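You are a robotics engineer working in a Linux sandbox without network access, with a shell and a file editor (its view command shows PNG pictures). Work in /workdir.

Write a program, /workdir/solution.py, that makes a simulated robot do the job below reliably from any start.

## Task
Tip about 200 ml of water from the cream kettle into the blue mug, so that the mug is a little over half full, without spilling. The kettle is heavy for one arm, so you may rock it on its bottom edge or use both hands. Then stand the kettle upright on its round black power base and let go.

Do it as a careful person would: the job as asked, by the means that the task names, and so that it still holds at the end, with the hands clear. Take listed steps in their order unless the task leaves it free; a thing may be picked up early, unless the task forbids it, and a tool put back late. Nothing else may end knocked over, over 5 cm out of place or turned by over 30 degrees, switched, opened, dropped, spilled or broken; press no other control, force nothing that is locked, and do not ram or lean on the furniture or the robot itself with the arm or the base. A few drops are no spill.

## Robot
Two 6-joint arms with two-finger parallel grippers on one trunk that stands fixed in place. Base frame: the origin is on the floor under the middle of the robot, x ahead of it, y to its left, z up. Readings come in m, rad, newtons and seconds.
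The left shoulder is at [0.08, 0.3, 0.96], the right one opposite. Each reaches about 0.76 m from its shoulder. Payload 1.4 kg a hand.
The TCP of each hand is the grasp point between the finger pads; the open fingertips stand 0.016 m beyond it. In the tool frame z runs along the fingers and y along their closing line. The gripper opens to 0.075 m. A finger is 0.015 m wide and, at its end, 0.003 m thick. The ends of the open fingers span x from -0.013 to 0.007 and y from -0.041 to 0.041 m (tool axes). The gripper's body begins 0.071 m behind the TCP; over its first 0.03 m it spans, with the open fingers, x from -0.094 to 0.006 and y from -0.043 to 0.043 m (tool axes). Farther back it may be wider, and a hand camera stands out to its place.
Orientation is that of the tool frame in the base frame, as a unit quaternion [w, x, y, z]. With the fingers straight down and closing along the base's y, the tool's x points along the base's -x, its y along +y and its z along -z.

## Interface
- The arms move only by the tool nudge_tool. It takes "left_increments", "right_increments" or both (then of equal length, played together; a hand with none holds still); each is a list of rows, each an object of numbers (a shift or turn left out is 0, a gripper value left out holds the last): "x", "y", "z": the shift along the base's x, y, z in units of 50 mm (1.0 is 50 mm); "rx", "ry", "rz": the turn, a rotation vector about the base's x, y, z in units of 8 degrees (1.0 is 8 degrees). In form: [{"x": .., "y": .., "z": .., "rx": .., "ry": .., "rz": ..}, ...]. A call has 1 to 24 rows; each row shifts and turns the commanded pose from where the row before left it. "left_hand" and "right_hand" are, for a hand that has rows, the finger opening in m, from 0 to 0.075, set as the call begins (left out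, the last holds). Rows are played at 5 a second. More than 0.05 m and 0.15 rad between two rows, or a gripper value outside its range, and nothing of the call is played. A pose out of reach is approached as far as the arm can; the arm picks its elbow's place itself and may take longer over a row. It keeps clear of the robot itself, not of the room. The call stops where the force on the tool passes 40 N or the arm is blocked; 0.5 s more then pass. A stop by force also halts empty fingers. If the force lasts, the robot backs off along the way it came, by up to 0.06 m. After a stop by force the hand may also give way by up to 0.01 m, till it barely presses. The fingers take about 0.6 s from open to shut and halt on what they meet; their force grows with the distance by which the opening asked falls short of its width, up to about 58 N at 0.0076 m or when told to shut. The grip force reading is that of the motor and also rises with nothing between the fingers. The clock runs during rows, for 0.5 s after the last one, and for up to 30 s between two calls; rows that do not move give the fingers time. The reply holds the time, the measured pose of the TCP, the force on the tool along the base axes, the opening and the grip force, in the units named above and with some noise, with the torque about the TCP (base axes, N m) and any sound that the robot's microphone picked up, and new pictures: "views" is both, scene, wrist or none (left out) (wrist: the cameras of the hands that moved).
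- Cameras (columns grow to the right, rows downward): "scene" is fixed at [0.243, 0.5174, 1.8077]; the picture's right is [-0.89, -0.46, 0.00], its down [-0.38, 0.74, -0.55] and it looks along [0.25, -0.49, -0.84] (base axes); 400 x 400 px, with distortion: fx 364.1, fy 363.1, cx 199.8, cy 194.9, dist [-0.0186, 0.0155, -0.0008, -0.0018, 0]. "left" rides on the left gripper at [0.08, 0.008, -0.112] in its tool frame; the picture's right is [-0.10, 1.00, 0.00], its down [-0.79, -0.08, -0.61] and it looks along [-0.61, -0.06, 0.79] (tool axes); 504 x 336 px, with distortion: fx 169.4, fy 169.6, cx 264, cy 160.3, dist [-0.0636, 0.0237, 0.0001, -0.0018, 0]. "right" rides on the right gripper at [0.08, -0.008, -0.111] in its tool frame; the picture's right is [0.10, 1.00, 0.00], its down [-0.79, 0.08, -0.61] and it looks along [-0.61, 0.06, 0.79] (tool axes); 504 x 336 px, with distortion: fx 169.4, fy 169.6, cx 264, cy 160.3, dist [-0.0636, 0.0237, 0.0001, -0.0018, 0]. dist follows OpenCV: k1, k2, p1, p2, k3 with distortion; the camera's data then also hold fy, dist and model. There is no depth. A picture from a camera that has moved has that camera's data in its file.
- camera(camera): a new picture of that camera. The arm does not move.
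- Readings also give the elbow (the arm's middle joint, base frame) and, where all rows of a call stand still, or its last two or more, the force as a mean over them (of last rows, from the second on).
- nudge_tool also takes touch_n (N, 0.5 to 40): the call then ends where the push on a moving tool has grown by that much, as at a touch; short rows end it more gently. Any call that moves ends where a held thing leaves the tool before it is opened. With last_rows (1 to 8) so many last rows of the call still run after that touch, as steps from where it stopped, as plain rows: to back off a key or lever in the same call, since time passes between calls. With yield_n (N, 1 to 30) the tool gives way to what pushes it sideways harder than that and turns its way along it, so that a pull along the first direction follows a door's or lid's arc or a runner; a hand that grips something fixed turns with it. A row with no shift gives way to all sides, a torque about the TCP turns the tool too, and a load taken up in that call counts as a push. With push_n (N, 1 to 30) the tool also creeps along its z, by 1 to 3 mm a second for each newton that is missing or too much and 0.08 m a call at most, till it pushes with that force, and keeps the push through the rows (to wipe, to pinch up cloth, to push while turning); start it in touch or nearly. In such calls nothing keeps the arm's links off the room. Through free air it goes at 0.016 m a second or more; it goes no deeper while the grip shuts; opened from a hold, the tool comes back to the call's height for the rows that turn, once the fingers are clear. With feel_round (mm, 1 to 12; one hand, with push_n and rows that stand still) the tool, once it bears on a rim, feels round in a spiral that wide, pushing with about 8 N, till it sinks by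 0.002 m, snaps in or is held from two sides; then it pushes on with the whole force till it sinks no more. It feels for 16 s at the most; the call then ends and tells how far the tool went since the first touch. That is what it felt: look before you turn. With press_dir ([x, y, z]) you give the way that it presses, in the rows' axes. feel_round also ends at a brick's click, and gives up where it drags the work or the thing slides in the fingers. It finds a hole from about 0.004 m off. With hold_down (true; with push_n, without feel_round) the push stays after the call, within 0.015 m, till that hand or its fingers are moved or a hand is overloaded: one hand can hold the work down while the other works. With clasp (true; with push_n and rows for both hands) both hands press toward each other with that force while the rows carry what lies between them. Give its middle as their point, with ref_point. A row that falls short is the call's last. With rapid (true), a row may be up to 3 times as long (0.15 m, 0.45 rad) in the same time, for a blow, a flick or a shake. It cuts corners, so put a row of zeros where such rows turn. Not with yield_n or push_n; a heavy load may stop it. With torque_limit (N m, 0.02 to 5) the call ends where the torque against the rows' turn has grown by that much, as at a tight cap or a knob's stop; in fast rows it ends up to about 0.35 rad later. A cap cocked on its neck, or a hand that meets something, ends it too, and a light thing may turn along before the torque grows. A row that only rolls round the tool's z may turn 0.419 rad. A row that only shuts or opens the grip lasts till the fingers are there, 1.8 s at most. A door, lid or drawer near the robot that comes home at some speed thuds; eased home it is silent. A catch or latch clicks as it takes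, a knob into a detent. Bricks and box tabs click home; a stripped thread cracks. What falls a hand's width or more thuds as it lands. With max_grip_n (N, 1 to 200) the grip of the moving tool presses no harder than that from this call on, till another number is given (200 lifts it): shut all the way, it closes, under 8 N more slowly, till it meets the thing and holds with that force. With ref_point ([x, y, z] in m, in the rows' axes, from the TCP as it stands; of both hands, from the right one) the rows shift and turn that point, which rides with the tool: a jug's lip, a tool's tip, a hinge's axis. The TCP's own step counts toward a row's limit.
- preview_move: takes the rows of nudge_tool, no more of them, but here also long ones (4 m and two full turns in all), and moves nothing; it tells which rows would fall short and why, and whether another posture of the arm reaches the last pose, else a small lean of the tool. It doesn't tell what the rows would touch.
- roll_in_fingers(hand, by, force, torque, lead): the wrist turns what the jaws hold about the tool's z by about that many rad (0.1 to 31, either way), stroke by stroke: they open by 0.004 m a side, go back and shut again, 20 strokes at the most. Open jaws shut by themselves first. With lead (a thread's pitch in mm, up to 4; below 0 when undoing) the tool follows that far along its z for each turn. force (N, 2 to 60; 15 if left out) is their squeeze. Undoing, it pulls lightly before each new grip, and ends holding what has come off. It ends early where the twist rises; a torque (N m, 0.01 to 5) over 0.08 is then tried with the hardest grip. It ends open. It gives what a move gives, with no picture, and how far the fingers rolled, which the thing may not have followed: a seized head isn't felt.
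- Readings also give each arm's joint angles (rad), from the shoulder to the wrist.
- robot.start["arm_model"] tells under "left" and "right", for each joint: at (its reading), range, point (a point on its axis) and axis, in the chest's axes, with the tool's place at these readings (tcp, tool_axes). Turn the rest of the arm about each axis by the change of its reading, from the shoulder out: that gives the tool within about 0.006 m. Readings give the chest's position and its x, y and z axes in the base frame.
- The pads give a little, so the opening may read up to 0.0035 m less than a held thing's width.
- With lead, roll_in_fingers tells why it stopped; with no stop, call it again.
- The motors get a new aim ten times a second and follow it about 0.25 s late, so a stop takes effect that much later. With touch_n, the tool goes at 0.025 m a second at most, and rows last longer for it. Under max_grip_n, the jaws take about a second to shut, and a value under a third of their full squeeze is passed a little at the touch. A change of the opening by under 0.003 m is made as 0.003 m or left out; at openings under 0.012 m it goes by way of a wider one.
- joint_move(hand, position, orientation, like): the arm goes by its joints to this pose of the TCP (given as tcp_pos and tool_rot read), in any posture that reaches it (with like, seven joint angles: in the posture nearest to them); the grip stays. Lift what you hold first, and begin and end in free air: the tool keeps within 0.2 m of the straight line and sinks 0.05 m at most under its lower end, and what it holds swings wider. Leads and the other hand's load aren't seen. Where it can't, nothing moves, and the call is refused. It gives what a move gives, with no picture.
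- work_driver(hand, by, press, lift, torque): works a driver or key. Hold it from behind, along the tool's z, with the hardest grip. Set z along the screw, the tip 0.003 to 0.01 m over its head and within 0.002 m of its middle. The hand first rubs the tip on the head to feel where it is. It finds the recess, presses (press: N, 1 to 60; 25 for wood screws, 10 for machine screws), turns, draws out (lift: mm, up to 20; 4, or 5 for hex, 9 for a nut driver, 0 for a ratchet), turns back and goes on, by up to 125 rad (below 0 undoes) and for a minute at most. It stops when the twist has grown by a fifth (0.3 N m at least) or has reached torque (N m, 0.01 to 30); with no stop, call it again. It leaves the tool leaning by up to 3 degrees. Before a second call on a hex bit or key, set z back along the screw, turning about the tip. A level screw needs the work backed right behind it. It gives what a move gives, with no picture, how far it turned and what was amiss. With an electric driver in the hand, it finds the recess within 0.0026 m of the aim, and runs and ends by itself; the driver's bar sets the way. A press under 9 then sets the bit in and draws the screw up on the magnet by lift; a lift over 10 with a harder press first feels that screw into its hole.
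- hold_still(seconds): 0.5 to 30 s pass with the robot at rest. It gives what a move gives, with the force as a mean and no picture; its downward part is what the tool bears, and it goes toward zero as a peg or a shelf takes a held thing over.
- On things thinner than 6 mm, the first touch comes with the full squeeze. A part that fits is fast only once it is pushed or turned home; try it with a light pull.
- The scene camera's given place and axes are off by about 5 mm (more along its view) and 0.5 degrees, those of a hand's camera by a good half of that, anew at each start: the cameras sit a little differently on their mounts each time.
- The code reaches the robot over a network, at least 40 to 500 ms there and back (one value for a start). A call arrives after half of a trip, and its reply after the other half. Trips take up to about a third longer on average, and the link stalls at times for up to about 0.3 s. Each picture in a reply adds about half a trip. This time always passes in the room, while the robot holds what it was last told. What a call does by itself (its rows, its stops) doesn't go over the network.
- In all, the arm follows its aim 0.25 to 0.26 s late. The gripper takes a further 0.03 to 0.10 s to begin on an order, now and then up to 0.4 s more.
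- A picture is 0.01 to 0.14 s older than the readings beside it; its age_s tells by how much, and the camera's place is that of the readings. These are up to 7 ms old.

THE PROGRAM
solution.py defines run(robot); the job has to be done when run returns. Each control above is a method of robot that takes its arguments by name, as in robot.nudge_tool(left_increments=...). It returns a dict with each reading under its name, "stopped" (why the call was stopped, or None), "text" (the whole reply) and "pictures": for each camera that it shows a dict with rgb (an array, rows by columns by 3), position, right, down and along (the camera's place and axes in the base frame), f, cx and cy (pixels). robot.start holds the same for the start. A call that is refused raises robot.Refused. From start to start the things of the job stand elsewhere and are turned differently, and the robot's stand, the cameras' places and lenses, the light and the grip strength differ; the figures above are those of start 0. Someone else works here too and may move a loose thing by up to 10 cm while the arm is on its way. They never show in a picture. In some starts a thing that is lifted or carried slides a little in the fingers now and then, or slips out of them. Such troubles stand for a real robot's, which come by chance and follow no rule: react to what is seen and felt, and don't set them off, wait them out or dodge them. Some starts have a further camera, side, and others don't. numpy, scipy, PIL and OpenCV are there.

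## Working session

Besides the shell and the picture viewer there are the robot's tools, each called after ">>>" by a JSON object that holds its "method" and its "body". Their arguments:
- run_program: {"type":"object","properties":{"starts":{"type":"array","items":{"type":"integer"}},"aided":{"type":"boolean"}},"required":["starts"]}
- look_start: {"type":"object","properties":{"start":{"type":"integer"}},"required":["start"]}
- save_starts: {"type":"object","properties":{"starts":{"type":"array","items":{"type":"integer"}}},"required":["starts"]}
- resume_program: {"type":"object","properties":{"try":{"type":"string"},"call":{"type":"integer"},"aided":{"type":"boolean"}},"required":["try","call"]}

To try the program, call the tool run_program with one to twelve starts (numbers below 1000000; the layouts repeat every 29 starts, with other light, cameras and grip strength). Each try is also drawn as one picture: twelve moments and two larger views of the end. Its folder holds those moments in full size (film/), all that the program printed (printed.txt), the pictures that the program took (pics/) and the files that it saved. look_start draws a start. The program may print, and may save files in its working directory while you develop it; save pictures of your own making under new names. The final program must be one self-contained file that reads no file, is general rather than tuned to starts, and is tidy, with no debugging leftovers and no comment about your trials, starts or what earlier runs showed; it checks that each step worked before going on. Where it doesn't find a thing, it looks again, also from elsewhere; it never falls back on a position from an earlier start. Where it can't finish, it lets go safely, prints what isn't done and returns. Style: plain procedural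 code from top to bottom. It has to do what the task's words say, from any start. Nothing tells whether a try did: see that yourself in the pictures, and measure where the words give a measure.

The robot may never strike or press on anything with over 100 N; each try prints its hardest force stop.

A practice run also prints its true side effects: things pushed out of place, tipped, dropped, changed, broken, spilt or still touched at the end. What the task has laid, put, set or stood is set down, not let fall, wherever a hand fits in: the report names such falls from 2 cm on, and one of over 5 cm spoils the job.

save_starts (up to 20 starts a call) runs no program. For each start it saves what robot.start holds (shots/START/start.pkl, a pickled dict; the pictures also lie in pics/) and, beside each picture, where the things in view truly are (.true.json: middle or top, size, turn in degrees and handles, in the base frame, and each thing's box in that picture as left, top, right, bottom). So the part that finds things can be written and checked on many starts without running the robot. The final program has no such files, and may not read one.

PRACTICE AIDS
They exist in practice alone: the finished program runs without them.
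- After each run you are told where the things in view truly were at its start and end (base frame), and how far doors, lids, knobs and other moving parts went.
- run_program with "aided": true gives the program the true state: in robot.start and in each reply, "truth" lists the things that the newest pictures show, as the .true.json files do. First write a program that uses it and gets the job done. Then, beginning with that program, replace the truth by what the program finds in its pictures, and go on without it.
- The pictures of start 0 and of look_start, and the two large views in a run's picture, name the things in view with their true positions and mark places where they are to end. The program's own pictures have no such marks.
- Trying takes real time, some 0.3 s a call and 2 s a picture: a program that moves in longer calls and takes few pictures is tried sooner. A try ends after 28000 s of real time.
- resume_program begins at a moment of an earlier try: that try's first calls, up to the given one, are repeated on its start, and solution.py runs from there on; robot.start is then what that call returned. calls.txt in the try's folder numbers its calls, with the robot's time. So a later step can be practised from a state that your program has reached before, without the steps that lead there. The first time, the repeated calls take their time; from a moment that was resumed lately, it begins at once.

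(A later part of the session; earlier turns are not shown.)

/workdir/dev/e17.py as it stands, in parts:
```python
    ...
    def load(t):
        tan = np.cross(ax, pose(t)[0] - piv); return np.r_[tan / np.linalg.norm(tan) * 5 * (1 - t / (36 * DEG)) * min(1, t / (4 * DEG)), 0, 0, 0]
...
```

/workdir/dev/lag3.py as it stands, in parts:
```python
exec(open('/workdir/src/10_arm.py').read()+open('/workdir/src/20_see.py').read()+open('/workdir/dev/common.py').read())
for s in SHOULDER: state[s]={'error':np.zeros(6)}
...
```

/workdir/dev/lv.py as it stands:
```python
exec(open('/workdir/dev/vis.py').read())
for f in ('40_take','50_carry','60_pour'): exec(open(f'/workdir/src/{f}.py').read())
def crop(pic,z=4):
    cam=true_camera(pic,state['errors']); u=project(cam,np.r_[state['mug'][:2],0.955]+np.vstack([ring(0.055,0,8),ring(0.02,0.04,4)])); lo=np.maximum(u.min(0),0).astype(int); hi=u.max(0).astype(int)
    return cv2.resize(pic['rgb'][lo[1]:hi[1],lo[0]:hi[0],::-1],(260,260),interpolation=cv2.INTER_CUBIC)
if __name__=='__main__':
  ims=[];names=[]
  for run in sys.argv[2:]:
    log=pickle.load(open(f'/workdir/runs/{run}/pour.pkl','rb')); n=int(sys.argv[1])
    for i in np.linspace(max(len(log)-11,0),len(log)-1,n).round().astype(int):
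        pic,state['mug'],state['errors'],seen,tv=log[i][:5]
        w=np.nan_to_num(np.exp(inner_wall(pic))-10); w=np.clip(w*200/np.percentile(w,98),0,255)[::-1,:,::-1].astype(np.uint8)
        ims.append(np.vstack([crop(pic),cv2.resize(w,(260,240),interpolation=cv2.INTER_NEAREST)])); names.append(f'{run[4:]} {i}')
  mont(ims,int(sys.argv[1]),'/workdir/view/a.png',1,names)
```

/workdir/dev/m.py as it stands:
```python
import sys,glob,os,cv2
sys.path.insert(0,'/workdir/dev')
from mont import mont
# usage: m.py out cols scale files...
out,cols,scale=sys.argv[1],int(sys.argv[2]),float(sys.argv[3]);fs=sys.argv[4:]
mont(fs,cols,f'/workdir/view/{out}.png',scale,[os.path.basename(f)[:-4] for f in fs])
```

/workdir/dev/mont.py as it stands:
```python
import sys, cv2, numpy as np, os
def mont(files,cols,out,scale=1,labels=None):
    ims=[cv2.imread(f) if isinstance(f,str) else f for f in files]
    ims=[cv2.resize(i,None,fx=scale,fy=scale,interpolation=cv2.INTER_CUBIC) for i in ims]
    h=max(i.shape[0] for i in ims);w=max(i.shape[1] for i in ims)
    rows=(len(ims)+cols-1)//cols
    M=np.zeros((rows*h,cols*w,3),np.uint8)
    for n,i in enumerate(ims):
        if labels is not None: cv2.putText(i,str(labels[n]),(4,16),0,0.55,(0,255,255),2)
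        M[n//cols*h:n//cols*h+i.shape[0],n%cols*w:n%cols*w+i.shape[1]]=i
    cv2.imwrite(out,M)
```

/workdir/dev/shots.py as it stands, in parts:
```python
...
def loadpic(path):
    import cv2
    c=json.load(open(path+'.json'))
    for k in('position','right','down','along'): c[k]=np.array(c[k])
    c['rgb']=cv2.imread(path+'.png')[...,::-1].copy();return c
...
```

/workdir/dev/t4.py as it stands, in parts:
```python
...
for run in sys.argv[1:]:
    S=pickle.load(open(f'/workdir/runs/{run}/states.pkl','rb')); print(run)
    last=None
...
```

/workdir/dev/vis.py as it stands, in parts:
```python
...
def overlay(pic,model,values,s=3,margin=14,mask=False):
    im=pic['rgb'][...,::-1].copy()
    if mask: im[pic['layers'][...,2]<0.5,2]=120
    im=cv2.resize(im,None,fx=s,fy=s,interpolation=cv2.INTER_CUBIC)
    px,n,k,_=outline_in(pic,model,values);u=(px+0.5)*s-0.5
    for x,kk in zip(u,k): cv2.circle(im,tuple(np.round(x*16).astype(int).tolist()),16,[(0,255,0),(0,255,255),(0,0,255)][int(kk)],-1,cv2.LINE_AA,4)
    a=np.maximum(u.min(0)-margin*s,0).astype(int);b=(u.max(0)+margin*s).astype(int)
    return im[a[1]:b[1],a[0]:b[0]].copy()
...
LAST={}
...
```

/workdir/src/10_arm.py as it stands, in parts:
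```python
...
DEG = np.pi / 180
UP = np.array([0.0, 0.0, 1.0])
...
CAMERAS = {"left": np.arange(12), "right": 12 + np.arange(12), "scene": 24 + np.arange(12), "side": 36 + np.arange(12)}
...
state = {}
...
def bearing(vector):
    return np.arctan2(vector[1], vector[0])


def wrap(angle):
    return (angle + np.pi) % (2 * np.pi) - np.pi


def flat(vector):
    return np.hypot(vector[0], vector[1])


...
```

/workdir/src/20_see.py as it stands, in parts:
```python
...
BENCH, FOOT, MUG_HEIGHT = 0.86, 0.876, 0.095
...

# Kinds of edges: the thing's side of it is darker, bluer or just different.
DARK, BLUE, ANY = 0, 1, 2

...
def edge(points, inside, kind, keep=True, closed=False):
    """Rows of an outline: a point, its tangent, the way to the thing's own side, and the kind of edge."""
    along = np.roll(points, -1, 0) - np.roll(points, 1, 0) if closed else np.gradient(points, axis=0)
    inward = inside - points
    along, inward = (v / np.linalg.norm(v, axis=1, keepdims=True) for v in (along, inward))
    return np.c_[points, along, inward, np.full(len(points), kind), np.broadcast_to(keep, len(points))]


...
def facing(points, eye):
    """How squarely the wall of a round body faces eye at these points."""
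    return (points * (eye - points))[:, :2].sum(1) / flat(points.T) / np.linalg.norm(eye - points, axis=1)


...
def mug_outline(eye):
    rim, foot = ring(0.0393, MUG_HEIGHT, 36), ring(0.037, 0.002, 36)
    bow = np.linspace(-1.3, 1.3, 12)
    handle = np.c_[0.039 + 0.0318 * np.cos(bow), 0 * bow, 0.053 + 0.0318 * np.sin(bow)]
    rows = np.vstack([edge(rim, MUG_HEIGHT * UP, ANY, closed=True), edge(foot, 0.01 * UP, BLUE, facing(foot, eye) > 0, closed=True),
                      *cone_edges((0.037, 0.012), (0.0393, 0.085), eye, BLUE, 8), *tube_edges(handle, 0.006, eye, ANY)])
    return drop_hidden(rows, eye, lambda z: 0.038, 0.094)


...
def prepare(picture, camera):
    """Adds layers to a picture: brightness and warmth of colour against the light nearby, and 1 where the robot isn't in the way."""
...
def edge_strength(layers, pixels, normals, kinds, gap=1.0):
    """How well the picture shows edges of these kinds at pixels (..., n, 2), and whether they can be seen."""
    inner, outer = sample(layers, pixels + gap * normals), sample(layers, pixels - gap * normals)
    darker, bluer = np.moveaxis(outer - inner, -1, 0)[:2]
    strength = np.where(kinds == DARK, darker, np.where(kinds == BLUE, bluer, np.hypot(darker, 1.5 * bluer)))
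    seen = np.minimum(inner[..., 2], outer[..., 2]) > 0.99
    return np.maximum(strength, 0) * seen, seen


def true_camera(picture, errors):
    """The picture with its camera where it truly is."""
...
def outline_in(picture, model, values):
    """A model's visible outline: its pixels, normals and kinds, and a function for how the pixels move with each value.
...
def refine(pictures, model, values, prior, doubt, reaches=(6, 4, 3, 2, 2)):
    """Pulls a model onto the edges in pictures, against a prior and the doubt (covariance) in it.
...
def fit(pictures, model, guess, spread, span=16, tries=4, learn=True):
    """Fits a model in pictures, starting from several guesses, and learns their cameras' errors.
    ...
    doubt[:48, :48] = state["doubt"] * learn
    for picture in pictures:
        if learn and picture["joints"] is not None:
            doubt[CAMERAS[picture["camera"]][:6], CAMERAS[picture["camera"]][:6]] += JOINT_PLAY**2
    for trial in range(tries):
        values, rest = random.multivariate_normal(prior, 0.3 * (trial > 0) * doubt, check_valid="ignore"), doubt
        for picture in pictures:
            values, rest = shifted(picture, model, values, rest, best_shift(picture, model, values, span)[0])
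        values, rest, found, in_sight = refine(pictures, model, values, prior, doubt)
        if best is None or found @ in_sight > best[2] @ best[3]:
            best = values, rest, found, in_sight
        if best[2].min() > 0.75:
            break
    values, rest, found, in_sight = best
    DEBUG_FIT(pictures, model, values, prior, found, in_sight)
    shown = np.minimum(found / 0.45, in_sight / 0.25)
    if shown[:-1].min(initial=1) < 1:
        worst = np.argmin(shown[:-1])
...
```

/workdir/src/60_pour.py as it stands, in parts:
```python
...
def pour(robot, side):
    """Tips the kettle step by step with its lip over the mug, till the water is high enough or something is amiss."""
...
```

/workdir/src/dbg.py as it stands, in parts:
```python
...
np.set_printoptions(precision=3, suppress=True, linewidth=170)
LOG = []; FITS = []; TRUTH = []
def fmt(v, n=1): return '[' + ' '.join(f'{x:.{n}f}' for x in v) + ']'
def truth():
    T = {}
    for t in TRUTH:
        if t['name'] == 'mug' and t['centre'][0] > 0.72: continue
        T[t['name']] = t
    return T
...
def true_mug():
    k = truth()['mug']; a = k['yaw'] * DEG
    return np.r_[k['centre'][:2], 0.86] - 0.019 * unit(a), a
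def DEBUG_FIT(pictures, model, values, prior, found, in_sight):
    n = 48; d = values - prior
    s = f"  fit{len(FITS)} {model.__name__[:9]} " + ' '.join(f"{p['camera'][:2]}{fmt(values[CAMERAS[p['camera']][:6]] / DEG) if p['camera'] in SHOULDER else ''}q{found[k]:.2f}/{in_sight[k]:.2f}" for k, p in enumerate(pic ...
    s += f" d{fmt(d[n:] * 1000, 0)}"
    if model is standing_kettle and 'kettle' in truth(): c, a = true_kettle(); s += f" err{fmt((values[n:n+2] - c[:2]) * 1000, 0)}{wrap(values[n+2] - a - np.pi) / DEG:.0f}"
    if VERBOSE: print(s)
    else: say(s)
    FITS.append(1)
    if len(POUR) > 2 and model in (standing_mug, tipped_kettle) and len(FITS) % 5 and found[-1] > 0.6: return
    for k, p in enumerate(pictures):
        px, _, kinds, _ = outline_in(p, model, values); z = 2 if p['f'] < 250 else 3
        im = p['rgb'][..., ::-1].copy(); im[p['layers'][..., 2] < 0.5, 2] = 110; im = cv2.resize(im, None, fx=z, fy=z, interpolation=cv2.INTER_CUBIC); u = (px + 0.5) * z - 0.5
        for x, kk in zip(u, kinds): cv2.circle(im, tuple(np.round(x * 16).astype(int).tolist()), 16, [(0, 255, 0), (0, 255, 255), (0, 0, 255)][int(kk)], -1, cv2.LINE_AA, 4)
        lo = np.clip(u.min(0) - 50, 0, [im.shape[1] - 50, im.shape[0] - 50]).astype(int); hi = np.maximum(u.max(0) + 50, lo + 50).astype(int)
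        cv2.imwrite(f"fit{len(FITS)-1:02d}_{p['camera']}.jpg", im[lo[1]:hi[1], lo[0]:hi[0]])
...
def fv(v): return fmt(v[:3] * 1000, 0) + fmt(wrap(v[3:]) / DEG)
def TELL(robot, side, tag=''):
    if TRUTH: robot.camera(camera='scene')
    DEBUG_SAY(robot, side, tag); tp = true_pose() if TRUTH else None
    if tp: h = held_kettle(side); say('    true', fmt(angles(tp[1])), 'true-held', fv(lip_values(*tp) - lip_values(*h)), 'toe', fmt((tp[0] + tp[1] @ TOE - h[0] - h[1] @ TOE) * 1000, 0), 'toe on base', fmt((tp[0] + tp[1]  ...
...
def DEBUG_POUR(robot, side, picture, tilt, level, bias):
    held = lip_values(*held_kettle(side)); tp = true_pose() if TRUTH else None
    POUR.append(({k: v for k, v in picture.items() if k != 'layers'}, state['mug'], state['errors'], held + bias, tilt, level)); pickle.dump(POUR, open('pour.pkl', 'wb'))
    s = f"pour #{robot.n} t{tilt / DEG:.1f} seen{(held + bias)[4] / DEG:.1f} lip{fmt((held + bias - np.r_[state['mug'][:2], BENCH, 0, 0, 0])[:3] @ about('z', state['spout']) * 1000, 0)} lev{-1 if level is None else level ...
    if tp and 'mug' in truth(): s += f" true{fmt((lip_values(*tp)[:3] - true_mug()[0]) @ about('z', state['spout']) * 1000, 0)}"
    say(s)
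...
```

View /workdir/view/a.png

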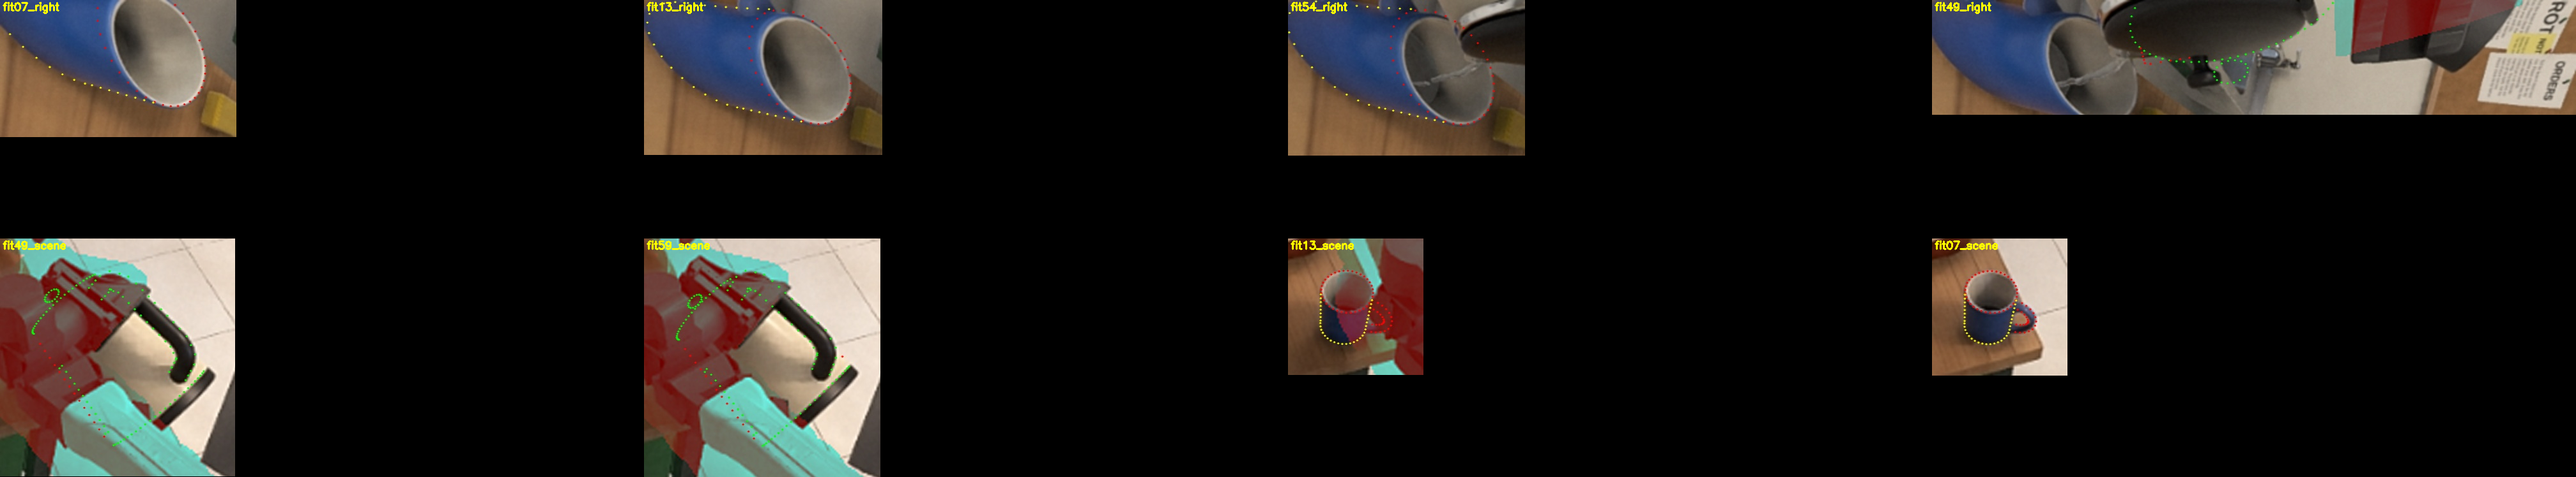

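```bash
cd /workdir; cat > dev/lv3.py <<'E'
exec(open('/workdir/dev/lv.py').read().split("if __name__")[0])
ims=[];names=[]
for run in sys.argv[1:]:
    log=pickle.load(open(f'/workdir/runs/{run}/pour.pkl','rb'))
    pic,state['mug'],state['errors'],seen=log[-3][:4]
    im=cv2.resize(pic['rgb'][...,::-1],None,fx=2,fy=2,interpolation=cv2.INTER_CUBIC)
    for model,v in ((standing_mug,state['mug']),(tipped_kettle,seen)):
        px=outline_in(pic,model,np.r_[state['errors'],v])[0]
        for x in (px+0.5)*2-0.5: cv2.circle(im,tuple(np.round(x*16).astype(int).tolist()),16,(0,255,0),-1,cv2.LINE_AA,4)
    cam=true_camera(pic,state['errors']); d=cam['position']-np.r_[state['mug'][:2],0.955]
    print(run,'dist',np.linalg.norm(d).round(3),'elev',np.round(np.arctan2(d[2],flat(d))/DEG),'az-spout',np.round(wrap(bearing(d)-seen[3])/DEG),'joints',np.round(pic['joints']/DEG),'mug',state['mug'],'spout',np.round(seen[3]/DEG))
    ims.append(im);names.append(run)
mont(ims,2,'/workdir/view/a.png',1,names)
E
python dev/lv3.py 059_start0 059_start2 059_start10 059_start17
```

```text
059_start0 dist 0.25 elev 52.0 az-spout -94.0 joints [ 1. 35. 58. 57. 69. 40.] mug [ 0.4555 -0.0709 -3.0914] spout -18.0
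059_start2 dist 0.256 elev 52.0 az-spout -85.0 joints [-5. 25. 68. 58. 71. 31.] mug [ 0.4323 -0.1158  0.7861] spout -30.0
059_start10 dist 0.27 elev 52.0 az-spout -96.0 joints [ 22.  47.  55.   1.  82. 100.] mug [ 0.4422  0.0936 -1.0594] spout 5.0
059_start17 dist 0.235 elev 51.0 az-spout 34.0 joints [-14.  43.  52.  31. -67. -66.] mug [ 0.4642 -0.0287  2.5221] spout 64.0
```

View /workdir/view/a.png

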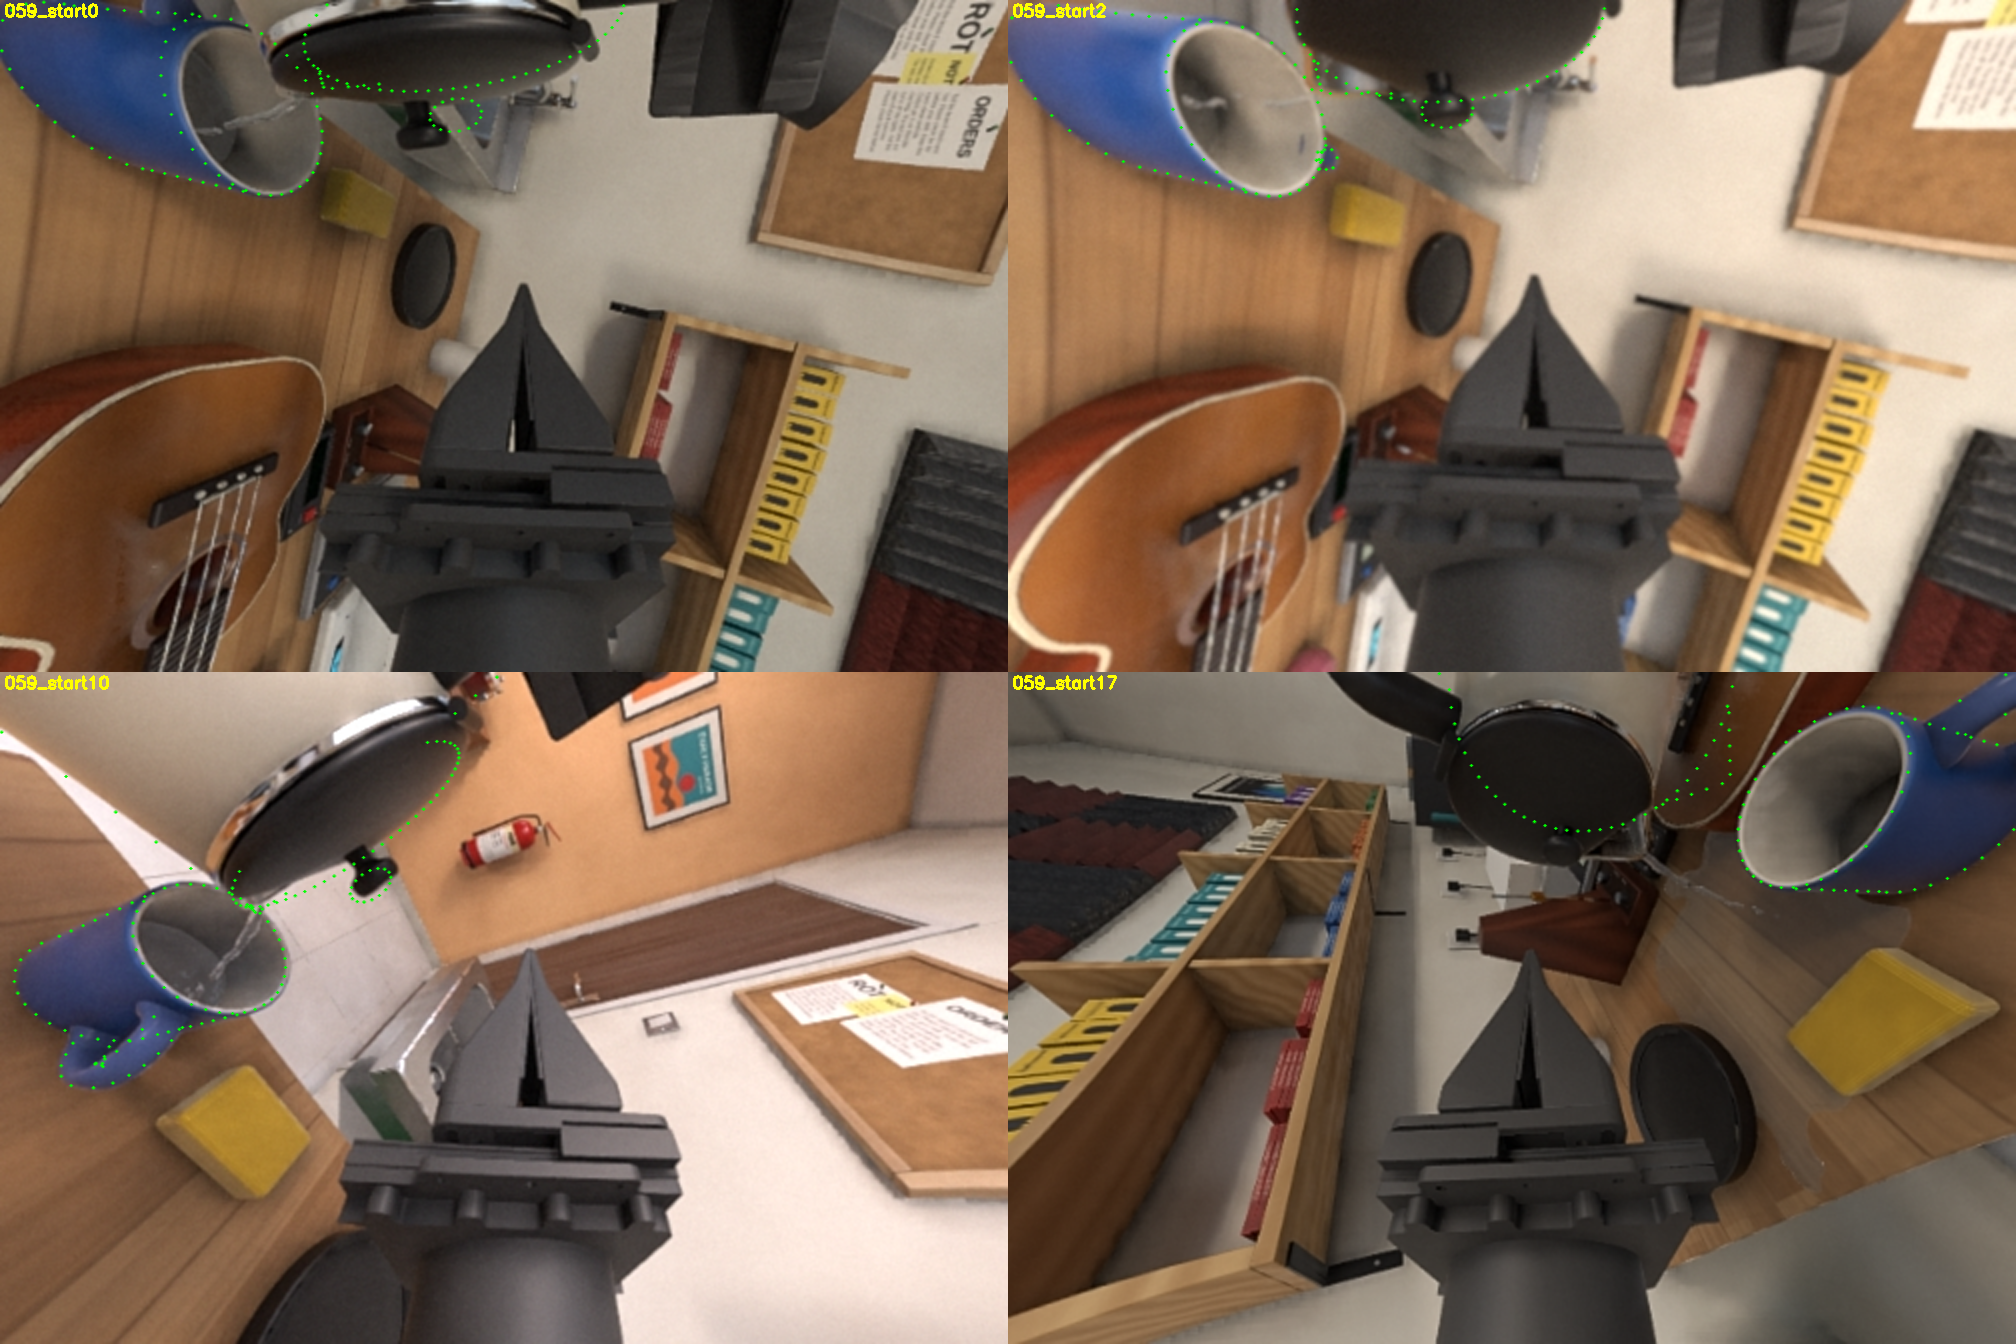

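```bash
cd /workdir; grep "fit.*standing_" runs/059_start2/log.txt | cut -c1-200 | sed -n '1,12p'; R=runs/059_start; python dev/m.py a 3 0.8 ${R}2/fit13_left.jpg ${R}2/fit31_left.jpg ${R}2/fit68_left.jpg ${R}10/fit13_left.jpg ${R}10/fit14_left.jpg ${R}17/fit10_right.jpg
```

```text
  fit2 standing_ scq0.85/1.00 le[0.5 0.6 1.1 3.0 0.7 -1.0]q0.91/0.97 d[5 -2 -3 0 0] err[-7 2]0
  fit3 standing_ scq0.83/0.86 le[0.5 0.8 0.9 3.0 0.5 -0.9]q0.82/0.66 d[0 -1 5 -0 -0] err[-7 1]0
  fit4 standing_ scq0.85/1.00 le[0.5 0.9 0.9 3.1 0.5 -1.0]q0.80/0.86 d[-1 -0 -1 1 1] err[-8 1]-0
  fit5 standing_ scq0.82/0.75 le[0.4 0.9 0.8 3.2 0.5 -0.9]q0.65/0.67 d[-1 -0 8 0 1] err[-8 1]0
  fit6 standing_ scq0.76/1.00 le[0.5 1.0 0.6 3.3 0.5 -1.0]q0.81/0.86 d[-0 -0 -2 1 1] err[-8 0]0
  fit7 standing_ scq0.74/0.89 le[0.4 1.0 0.6 3.2 0.6 -1.0]q0.71/0.61 d[0 0 -3 1 0] err[-7 1]0
  fit8 standing_ scq0.76/1.00 le[0.4 1.0 0.6 3.3 0.5 -1.1]q0.82/0.87 d[-0 -0 -3 1 1] err[-7 1]-0
  fit9 standing_ scq0.67/1.00 siq0.85/1.00 ri[-0.3 0.2 0.5 1.1 -0.5 0.0]q0.86/1.00 d[1 2 -10]
  fit10 standing_ scq0.67/1.00 siq0.85/1.00 ri[-0.3 0.2 0.5 1.2 -0.5 -0.0]q0.83/1.00 d[-0 0 -5]
  fit11 standing_ scq0.77/1.00 le[0.6 1.0 0.5 3.3 0.6 -1.1]q0.84/0.86 d[-0 -0 -2 1 1] err[-7 2]-0
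  fit12 standing_ scq0.77/0.94 le[0.6 1.2 0.3 3.3 0.6 -1.0]q0.78/0.70 d[-0 -0 1 1 1] err[-7 2]-0
  fit17 standing_ scq0.75/1.00 le[0.5 1.2 0.3 3.4 0.3 -0.9]q0.83/0.84 d[0 0 -3 -0 -0] err[-7 2]0
```

View /workdir/view/a.png

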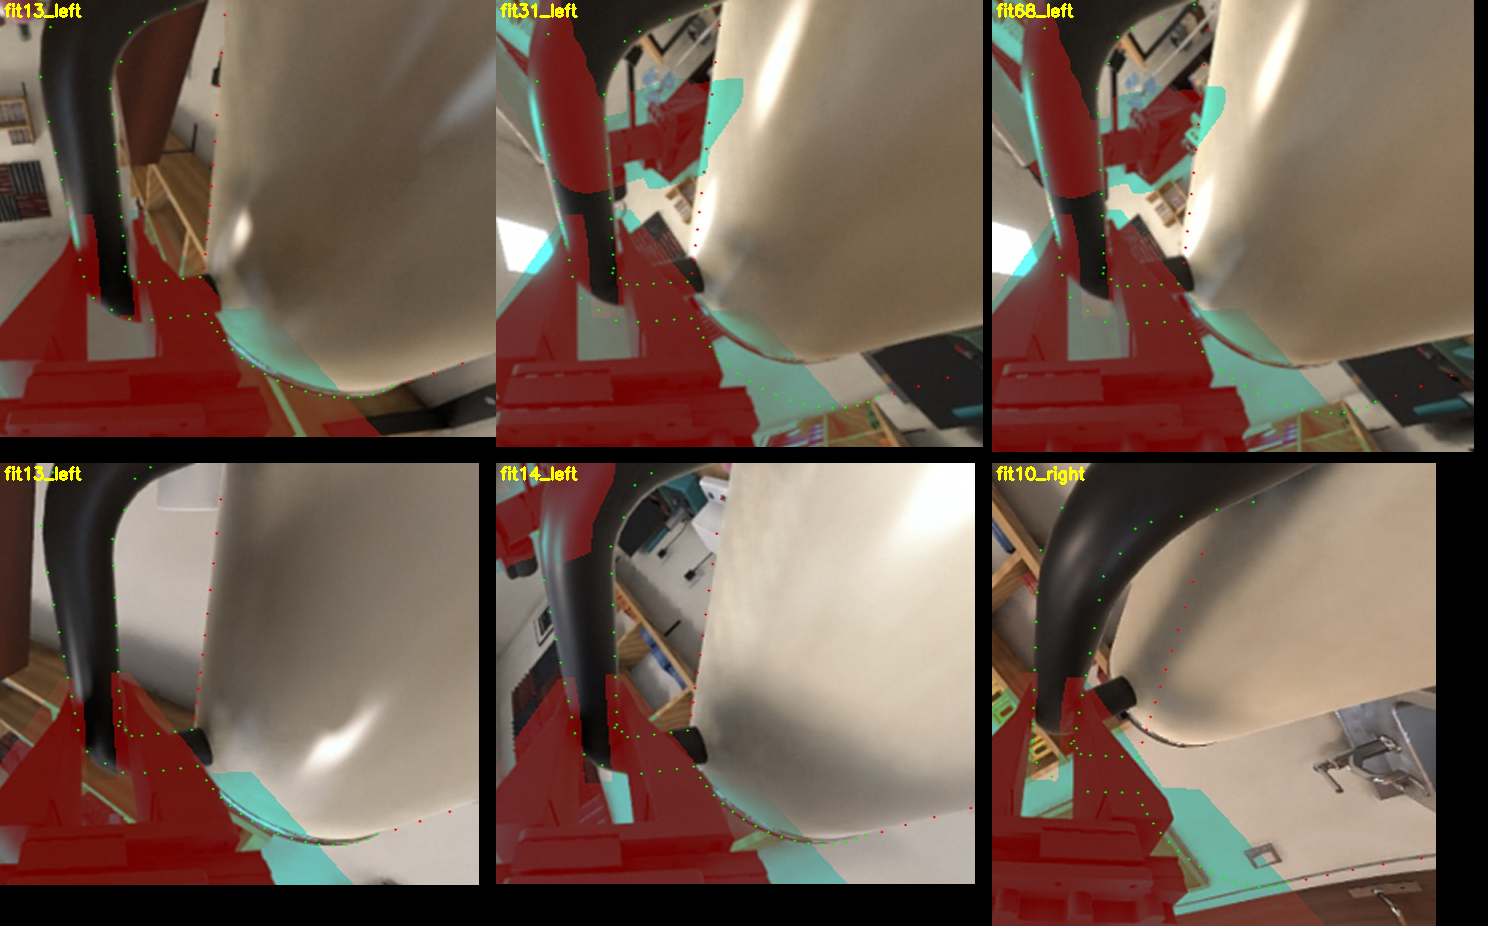

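```bash
cd /workdir; python - <<'E'
exec(open('/workdir/dev/vis.py').read())
ims=[]
for run,i,box in (('059_start0',-3,(110,0,320,100)),('059_start10',-3,(85,0,265,140)),('059_start10',2,(100,0,310,140)),('059_start17',-3,(160,0,370,120))):
    log=pickle.load(open(f'/workdir/runs/{run}/pour.pkl','rb')); im=log[i][0]['rgb'][box[1]:box[3],box[0]:box[2],::-1]
    im=(255*(im/255.)**0.7).astype(np.uint8)
    ims.append(cv2.resize(im,None,fx=4,fy=4,interpolation=cv2.INTER_CUBIC))
mont(ims,2,'/workdir/view/a.png',1,['']*4)
E
cat dev/shots.py; ls runs/059_start10/pics | sed -n '20,50p' | tr '\n' ' '; sed -n 86,106p runs/059_start10/calls.txt | tr '\n' ';'
```

```text
import pickle,json,glob,numpy as np
def load(s):
    d=pickle.load(open(f'/workdir/shots/{s}/start.pkl','rb'));T={}
    for f in glob.glob(f'/workdir/shots/{s}/pics/*.true.json'):
        for t in json.load(open(f))['things']:
            if t['name']=='mug' and t['centre'][0]>0.7: T['white mug']=t
            else: T[t['name']]=t
    return d,T
def loadpic(path):
    import cv2
    c=json.load(open(path+'.json'))
    for k in('position','right','down','along'): c[k]=np.array(c[k])
    c['rgb']=cv2.imread(path+'.png')[...,::-1].copy();return c
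def mugaxis(m):
    a=np.radians(m['yaw']);return np.array(m['centre'][:2])-0.019*np.array([np.cos(a),np.sin(a)])
015_scene.png 016_left.json 016_left.png 020_scene.json 020_scene.png 035_scene.json 035_scene.png 036_left.json 036_left.png 038_scene.json 038_scene.png 039_left.json 039_left.png 043_scene.json 043_scene.png 058_scene.json 058_scene.png 059_left.json 059_left.png 061_scene.json 061_scene.png 062_left.json 062_left.png 066_scene.json 066_scene.png 080_scene.json 080_scene.png 081_left.json 081_left.png 083_scene.json 083_scene.png 86 197.7 s camera;87 202.3 s nudge_tool;88 204.4 s nudge_tool;89 204.5 s camera;90 207.2 s nudge_tool;91 212.3 s nudge_tool;92 212.4 s camera;93 217.6 s nudge_tool;94 217.7 s camera;95 221.2 s nudge_tool;96 221.4 s camera;97 227.2 s nudge_tool;98 229.1 s nudge_tool;99 230.3 s nudge_tool;100 230.5 s camera;101 230.7 s camera;102 230.9 s camera;103 234.6 s nudge_tool;104 234.8 s camera;105 235.1 s camera;106 235.3 s camera;
```

View /workdir/view/a.png

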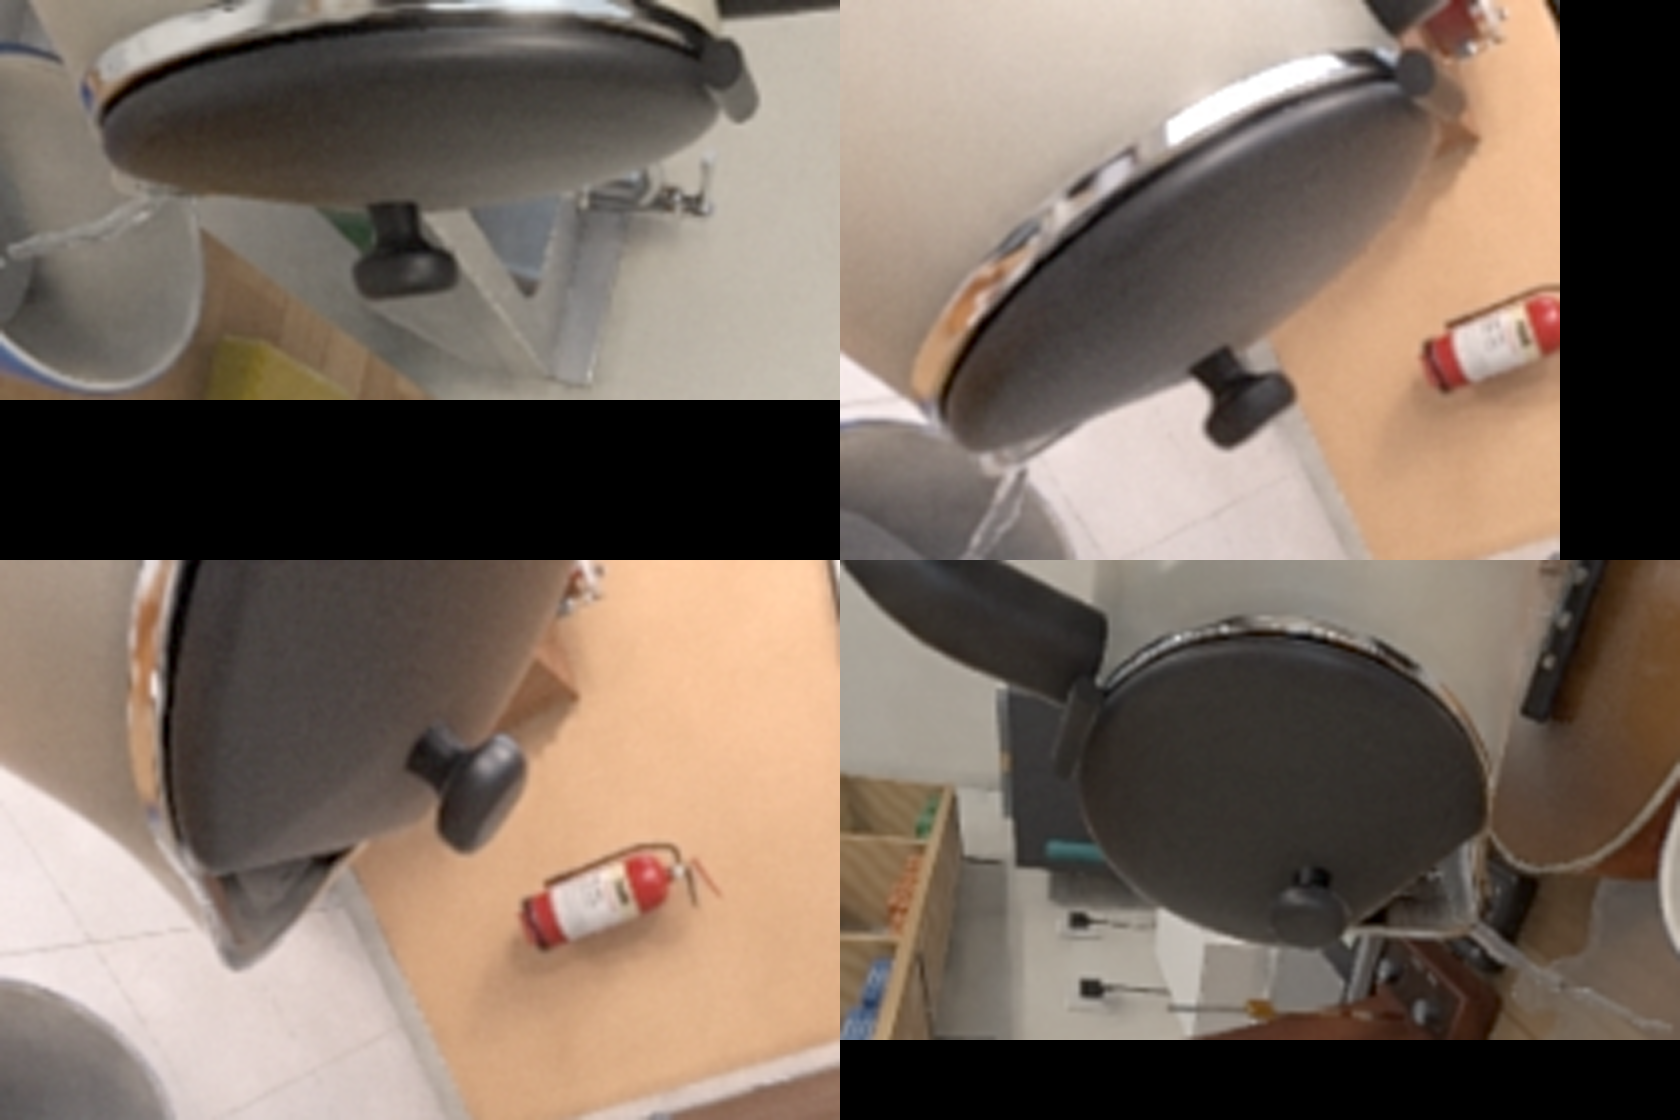

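```bash
cd /workdir; df -h . | tail -1; cat > dev/rep.py <<'E'
exec(open('/workdir/dev/vis.py').read())
for f in ('40_take','50_carry','60_pour'): exec(compile(open(f'/workdir/src/{f}.py').read(),f,'exec'))
_d=open('/workdir/src/dbg.py').read()
exec(_d[_d.index('LOG = []'):_d.index('def DEBUG_FIT')]); exec(_d[_d.index('def fv('):_d.index('def TELL')])
def DEBUG_SAY(*a): pass
TELL=DEBUG_POUR=DEBUG_SAY
CACHE={}
def index(run):
    if run not in CACHE:
        calls=[int(l.split()[0]) for l in open(f'/workdir/runs/{run}/calls.txt') if l.split()[-1]=='camera']
        files=sorted(f[:-4] for f in glob.glob(f'/workdir/runs/{run}/pics/*.png') if not os.path.basename(f).startswith('000'))
        S=pickle.load(open(f'/workdir/runs/{run}/states.pkl','rb')); calls=[c for c in calls if c in S]
        CACHE[run]=dict(zip(calls,files[-len(calls):])),S
    return CACHE[run]
def cams(run): return {n:f.split('_')[-1] for n,f in index(run)[0].items()}
def restore(run,n):
    S=index(run)[1]; state.update(pickle.loads(S[n])); TRUTH[:]=state.get('truth') or state['reply'].get('truth',[])
def pic(run,n,**k):
    f=index(run)[0][n]; return prepare(loadpic(f),f.split('_')[-1],**k)
class Replay:
    "gives the saved pictures nearest to call n"
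    def __init__(s,run,n): s.run,s.n=run,n; restore(run,n)
    def camera(s,camera):
        m=min((m for m,c in cams(s.run).items() if c==camera),key=lambda m:abs(m-s.n)); return {'pictures':{camera:loadpic(index(s.run)[0][m])}}
E
cat > dev/t5.py <<'E'
exec(open('/workdir/dev/rep.py').read())
for run in sys.argv[1:]: print(run,' '.join(f'{n}{c[:2]}' for n,c in cams(run).items()))
E
python dev/t5.py 059_start0 059_start2 059_start10 059_start17; cat dev/watch.py
```

```text
/dev/vda        252G  2.3G   79G   3% /
059_start0 3le 6ri 7sc 9sc 10le 12sc 13le 16sc 27sc 28le 30sc 31le 34sc 45sc 46le 48sc 50sc 51ri 53sc 54ri 57sc 58le 60sc 61le 64sc 67le 70sc 72sc 74le 76sc 77ri 79ri 80sc 82ri 83sc 85ri 86sc 88ri 89sc 91ri 92sc 94ri 95sc 97ri 98sc 100ri 101sc 103ri 104sc 106ri 107sc 109ri 110sc 112ri 113sc 115ri 116sc 118ri 119sc 121ri 122sc 124ri 125sc 127ri 131le 132sc 135sc 137sc 140sc 141sc 148sc
059_start2 3le 6ri 7sc 9sc 10le 12sc 13le 16sc 27sc 28le 30sc 31le 34sc 45sc 46le 48sc 49le 52sc 63sc 64le 66sc 68sc 69si 70ri 72sc 73si 74ri 77sc 78le 80sc 81le 84sc 87le 94sc 95si 96sc 101sc 102si 103sc 110sc 111si 116sc 117le 119sc 123sc 124si 125ri 127sc 128si 129ri 132sc 133le 135sc 136le 140sc 143le 149sc 150si 151sc 158sc 159si 164sc 165le 167sc 169sc 170si 171ri 173sc 174si 175ri 178sc 179le 181sc 182le 186sc 189le 192sc 194sc 196le 198sc 199si 200ri 202ri 203si 204sc 206ri 207si 208sc 210ri 211si 212sc 214ri 215si 216sc 218ri 219si 220sc 222ri 223si 224sc 226ri 227si 228sc 230ri 231si 232sc 234ri 235si 236sc 238ri 239si 240sc 242ri 243si 244sc 246ri 247si 248sc 250ri 251si 252sc 254ri 258le 259sc 262sc 264sc 267sc 268si 269sc 273sc 274si 275sc 280sc 281si 282sc 289sc 290si
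059_start10 3le 6ri 7sc 9sc 10le 12sc 13le 16sc 27sc 28le 30sc 31le 34sc 45sc 46le 48sc 49le 52sc 63sc 64le 66sc 69sc 70si 71ri 73sc 74si 75ri 79sc 80le 82sc 83le 86sc 89le 92sc 94sc 96le 100sc 101si 102ri 104ri 105si 106sc 108ri 109si 110sc 112ri 113si 114sc 116ri 117si 118sc 120ri 121si 122sc 124ri 125si 126sc 128ri 129si 130sc 132ri 133si 134sc 136ri 137si 138sc 140ri 141si 142sc 144ri 145si 146sc 148ri 149si 150sc 152ri 153si 154sc 156ri 157si 158sc 160ri 165le 166sc 168sc 170sc 173sc 174si 175sc 182sc 183si
059_start17 2le 4ri 5sc 7sc 8ri 10sc 11ri 13sc 24sc 25ri 27sc 29sc 30si 31le 33sc 34si 35le 39sc 40ri 42sc 43ri 48sc 52ri 55sc 57sc 59ri 62sc 63si 64le 66le 67si 68sc 70le 71si 72sc 74le 75si 76sc 78le 79si 80sc 82le 83si 84sc 86le 87si 88sc 90le 91si 92sc 94le 95si 96sc 98le 99si 100sc 102le 103si 104sc 106le 107si 108sc 110le 111si 112sc 114le 115si 116sc 118le 119si 120sc 122le 123si 124sc 126le 127si 128sc 130le 135ri 136sc 139sc 140sc 147sc 148si 150sc 151si 152ri 154sc 155si 157sc 158si 159le 161sc 162si 163ri 165sc 166si 167le 169sc 170si 171ri 173sc 174si 175le 177sc 178si 179ri
exec(open('/workdir/dev/vis.py').read())
import time
state['weight']=14;state['grasp']=(BAR,hand(-85*DEG,-5*DEG))
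def parked(side):
    sw=35*DEG*np.sign(SHOULDER[side][1]); return joints_for(side,SHOULDER[side]+0.27*unit(sw)+0.16*UP,hand(sw,50*DEG))[0]
for s in map(int,sys.argv[1:]):
    T=load(s)[1]; k=tk(T); m=tm(T); state['kettle']=k
    side=min(SHOULDER,key=lambda q:flat(np.r_[k[:2],0]-SHOULDER[q])); o=OTHER[side]
    t=time.time(); sp=pouring_way(side,m); p,R=watching_pose(o,m,sp); t=time.time()-t
    eye=p+R@CAMERA_PLACE[o]; rim=np.r_[m[:2],0.955]; d=eye-rim
    sweep=[lip_pose(pouring_values(m,sp,x*DEG)) for x in (45,65,85)]
    busy=np.vstack([np.vstack([placed(KETTLE_BALLS,*q),arm_balls(side,*hand_on(*q))]) for q in sweep])
    q0=parked(o); q1=joints_for(o,p,R)[0]; path=[arm_balls(o,*pose_for(o,q0+(q1-q0)*x)) for x in np.linspace(0,1,15)]
    hv=lip_pose(pouring_values(m,sp,45*DEG,0.06)); busy2=np.vstack([placed(KETTLE_BALLS,*hv),arm_balls(side,*hand_on(*hv))])
    X=about('z',k[2]-np.pi/2); met=np.array([np.r_[np.r_[k[:2],0.86]+X@[x,y,z],0.0] for x,z in ((-0.16,0.06),(-0.07,0.21),(-0.01,0.21),(-0.12,0.17)) for y in (-0.195,-0.25)])
    print(s,side,f"sp{sp/DEG:.0f} c{pouring_cost(side,m,sp)*1000:.0f} d{np.linalg.norm(d):.3f} el{np.arctan2(d[2],flat(d))/DEG:.0f} ar{wrap(bearing(d)-sp)/DEG:.0f} q{np.round(q1/DEG).astype(int)} gap{gap(path[-1],busy)*1000:.0f} path{min(gap(b,busy2) for b in path)*1000:.0f} low{min((b[:,2]-b[:,3])[[0,1,2,3,4,5]].min() for b in path)-0.86:.2f} met{min(gap(b,met) for b in path)*1000:.0f} vm{view_margin(np.vstack([rim+ring(.04,0,8),rim+ring(.04,-.095,8)]),eye,R):.2f} vl{view_margin(sweep[1][0]+ring(.06,.2,8)@sweep[1][1].T,eye,R):.2f} t{t:.1f}")
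```

```bash
cd /workdir; python - <<'E'
import re
p='src/20_see.py'; s=open(p).read()
s=s.replace('''# Kinds of edges: the thing's side of it is darker, bluer or just different.
DARK, BLUE, ANY = 0, 1, 2''','''# Kinds of edges: the thing's side of it is darker, bluer, just different or less blue.
DARK, BLUE, ANY, WARM = 0, 1, 2, 3''')
s=s.replace('''np.full(len(points), kind), np.broadcast_to(keep, len(points))]''','''np.broadcast_to(kind, len(points)), np.broadcast_to(keep, len(points))]''')
s=s.replace('''rows = np.vstack([edge(rim, MUG_HEIGHT * UP, ANY, closed=True), edge(foot, 0.01 * UP, BLUE, facing(foot, eye) > 0, closed=True),
''','''rows = np.vstack([edge(rim, MUG_HEIGHT * UP, np.where(facing(rim, eye) > 0.15, WARM, ANY), closed=True),
                      edge(foot, 0.01 * UP, BLUE, facing(foot, eye) > 0, closed=True),
''')
s=s.replace('''strength = np.where(kinds == DARK, darker, np.where(kinds == BLUE, bluer, np.hypot(darker, 1.5 * bluer)))''','''strength = np.choose(kinds.astype(int), [darker, bluer, np.hypot(darker, 1.5 * bluer), -bluer])''')
s=s.replace('''values, rest, found, in_sight = refine(pictures, model, values, prior, doubt)
''','''values, rest, found, in_sight = refine(pictures, model, values, prior, doubt, (14, 9) * (trial % 2) + (6, 4, 3, 2, 2))
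''')
open(p,'w').write(s)
for p in ('dev/vis.py','src/dbg.py'):
    s=open(p).read(); s=s.replace('[(0,255,0),(0,255,255),(0,0,255)]','[(0,255,0),(0,255,255),(0,0,255),(255,0,255)]').replace('[(0, 255, 0), (0, 255, 255), (0, 0, 255)]','[(0, 255, 0), (0, 255, 255), (0, 0, 255), (255, 0, 255)]'); open(p,'w').write(s)
E
cat > dev/t6.py <<'E'
exec(open('/workdir/dev/rep.py').read())
import time
ims=[];names=[]
for run,ns in (('059_start0',(50,51)),('059_start2',(68,69,70)),('059_start10',(69,70,71)),('059_start17',(29,30,31))):
    restore(run,ns[-1]); P=[pic(run,n) for n in ns]; t=time.time()
    v=fit(P,standing_mug,state['mug'],[0.008,0.008,0.1],44,8); a=LAST['fit']
    print(run,v,v[:2]-true_mug()[0][:2] if 'mug' in truth() else '',a[4],a[5],np.round(a[2][CAMERAS[P[-1]['camera']][:6]]/DEG,1),f'{time.time()-t:.1f}s')
    ims.append(overlay(P[-1],standing_mug,a[2],4));names.append(run)
mont(ims,2,'/workdir/view/a.png',1,names)
E
python dev/t6.py
```

```text
059_start0 [ 0.4543 -0.0713 -3.0955] [ 0.0013 -0.0049] [0.8652 0.7279] [1.     0.4725] [-0.3 -0.8 -0.3 -0.7 -1.3 -1.4] 0.7s
059_start2 [ 0.4313 -0.1154  0.7849] [-0.0062  0.001 ] [0.686  0.8442 0.8409] [1. 1. 1.] [-0.4  0.3  0.6  1.  -0.2 -0. ] 0.8s
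059_start10 [ 0.4424  0.0944 -1.0577] [ 0.0036 -0.0012] [0.8006 0.9158 0.6333] [1.     1.     0.9341] [-1.   0.4 -0.3 -0.4 -1.5  0.3] 0.8s
059_start17 [ 0.4635 -0.0291  2.5287] [0.0009 0.0098] [0.7619 0.8529 0.7906] [1.     0.9362 0.8242] [ 1.5  0.5  0.6  2.2  1.  -0.3] 0.1s
```

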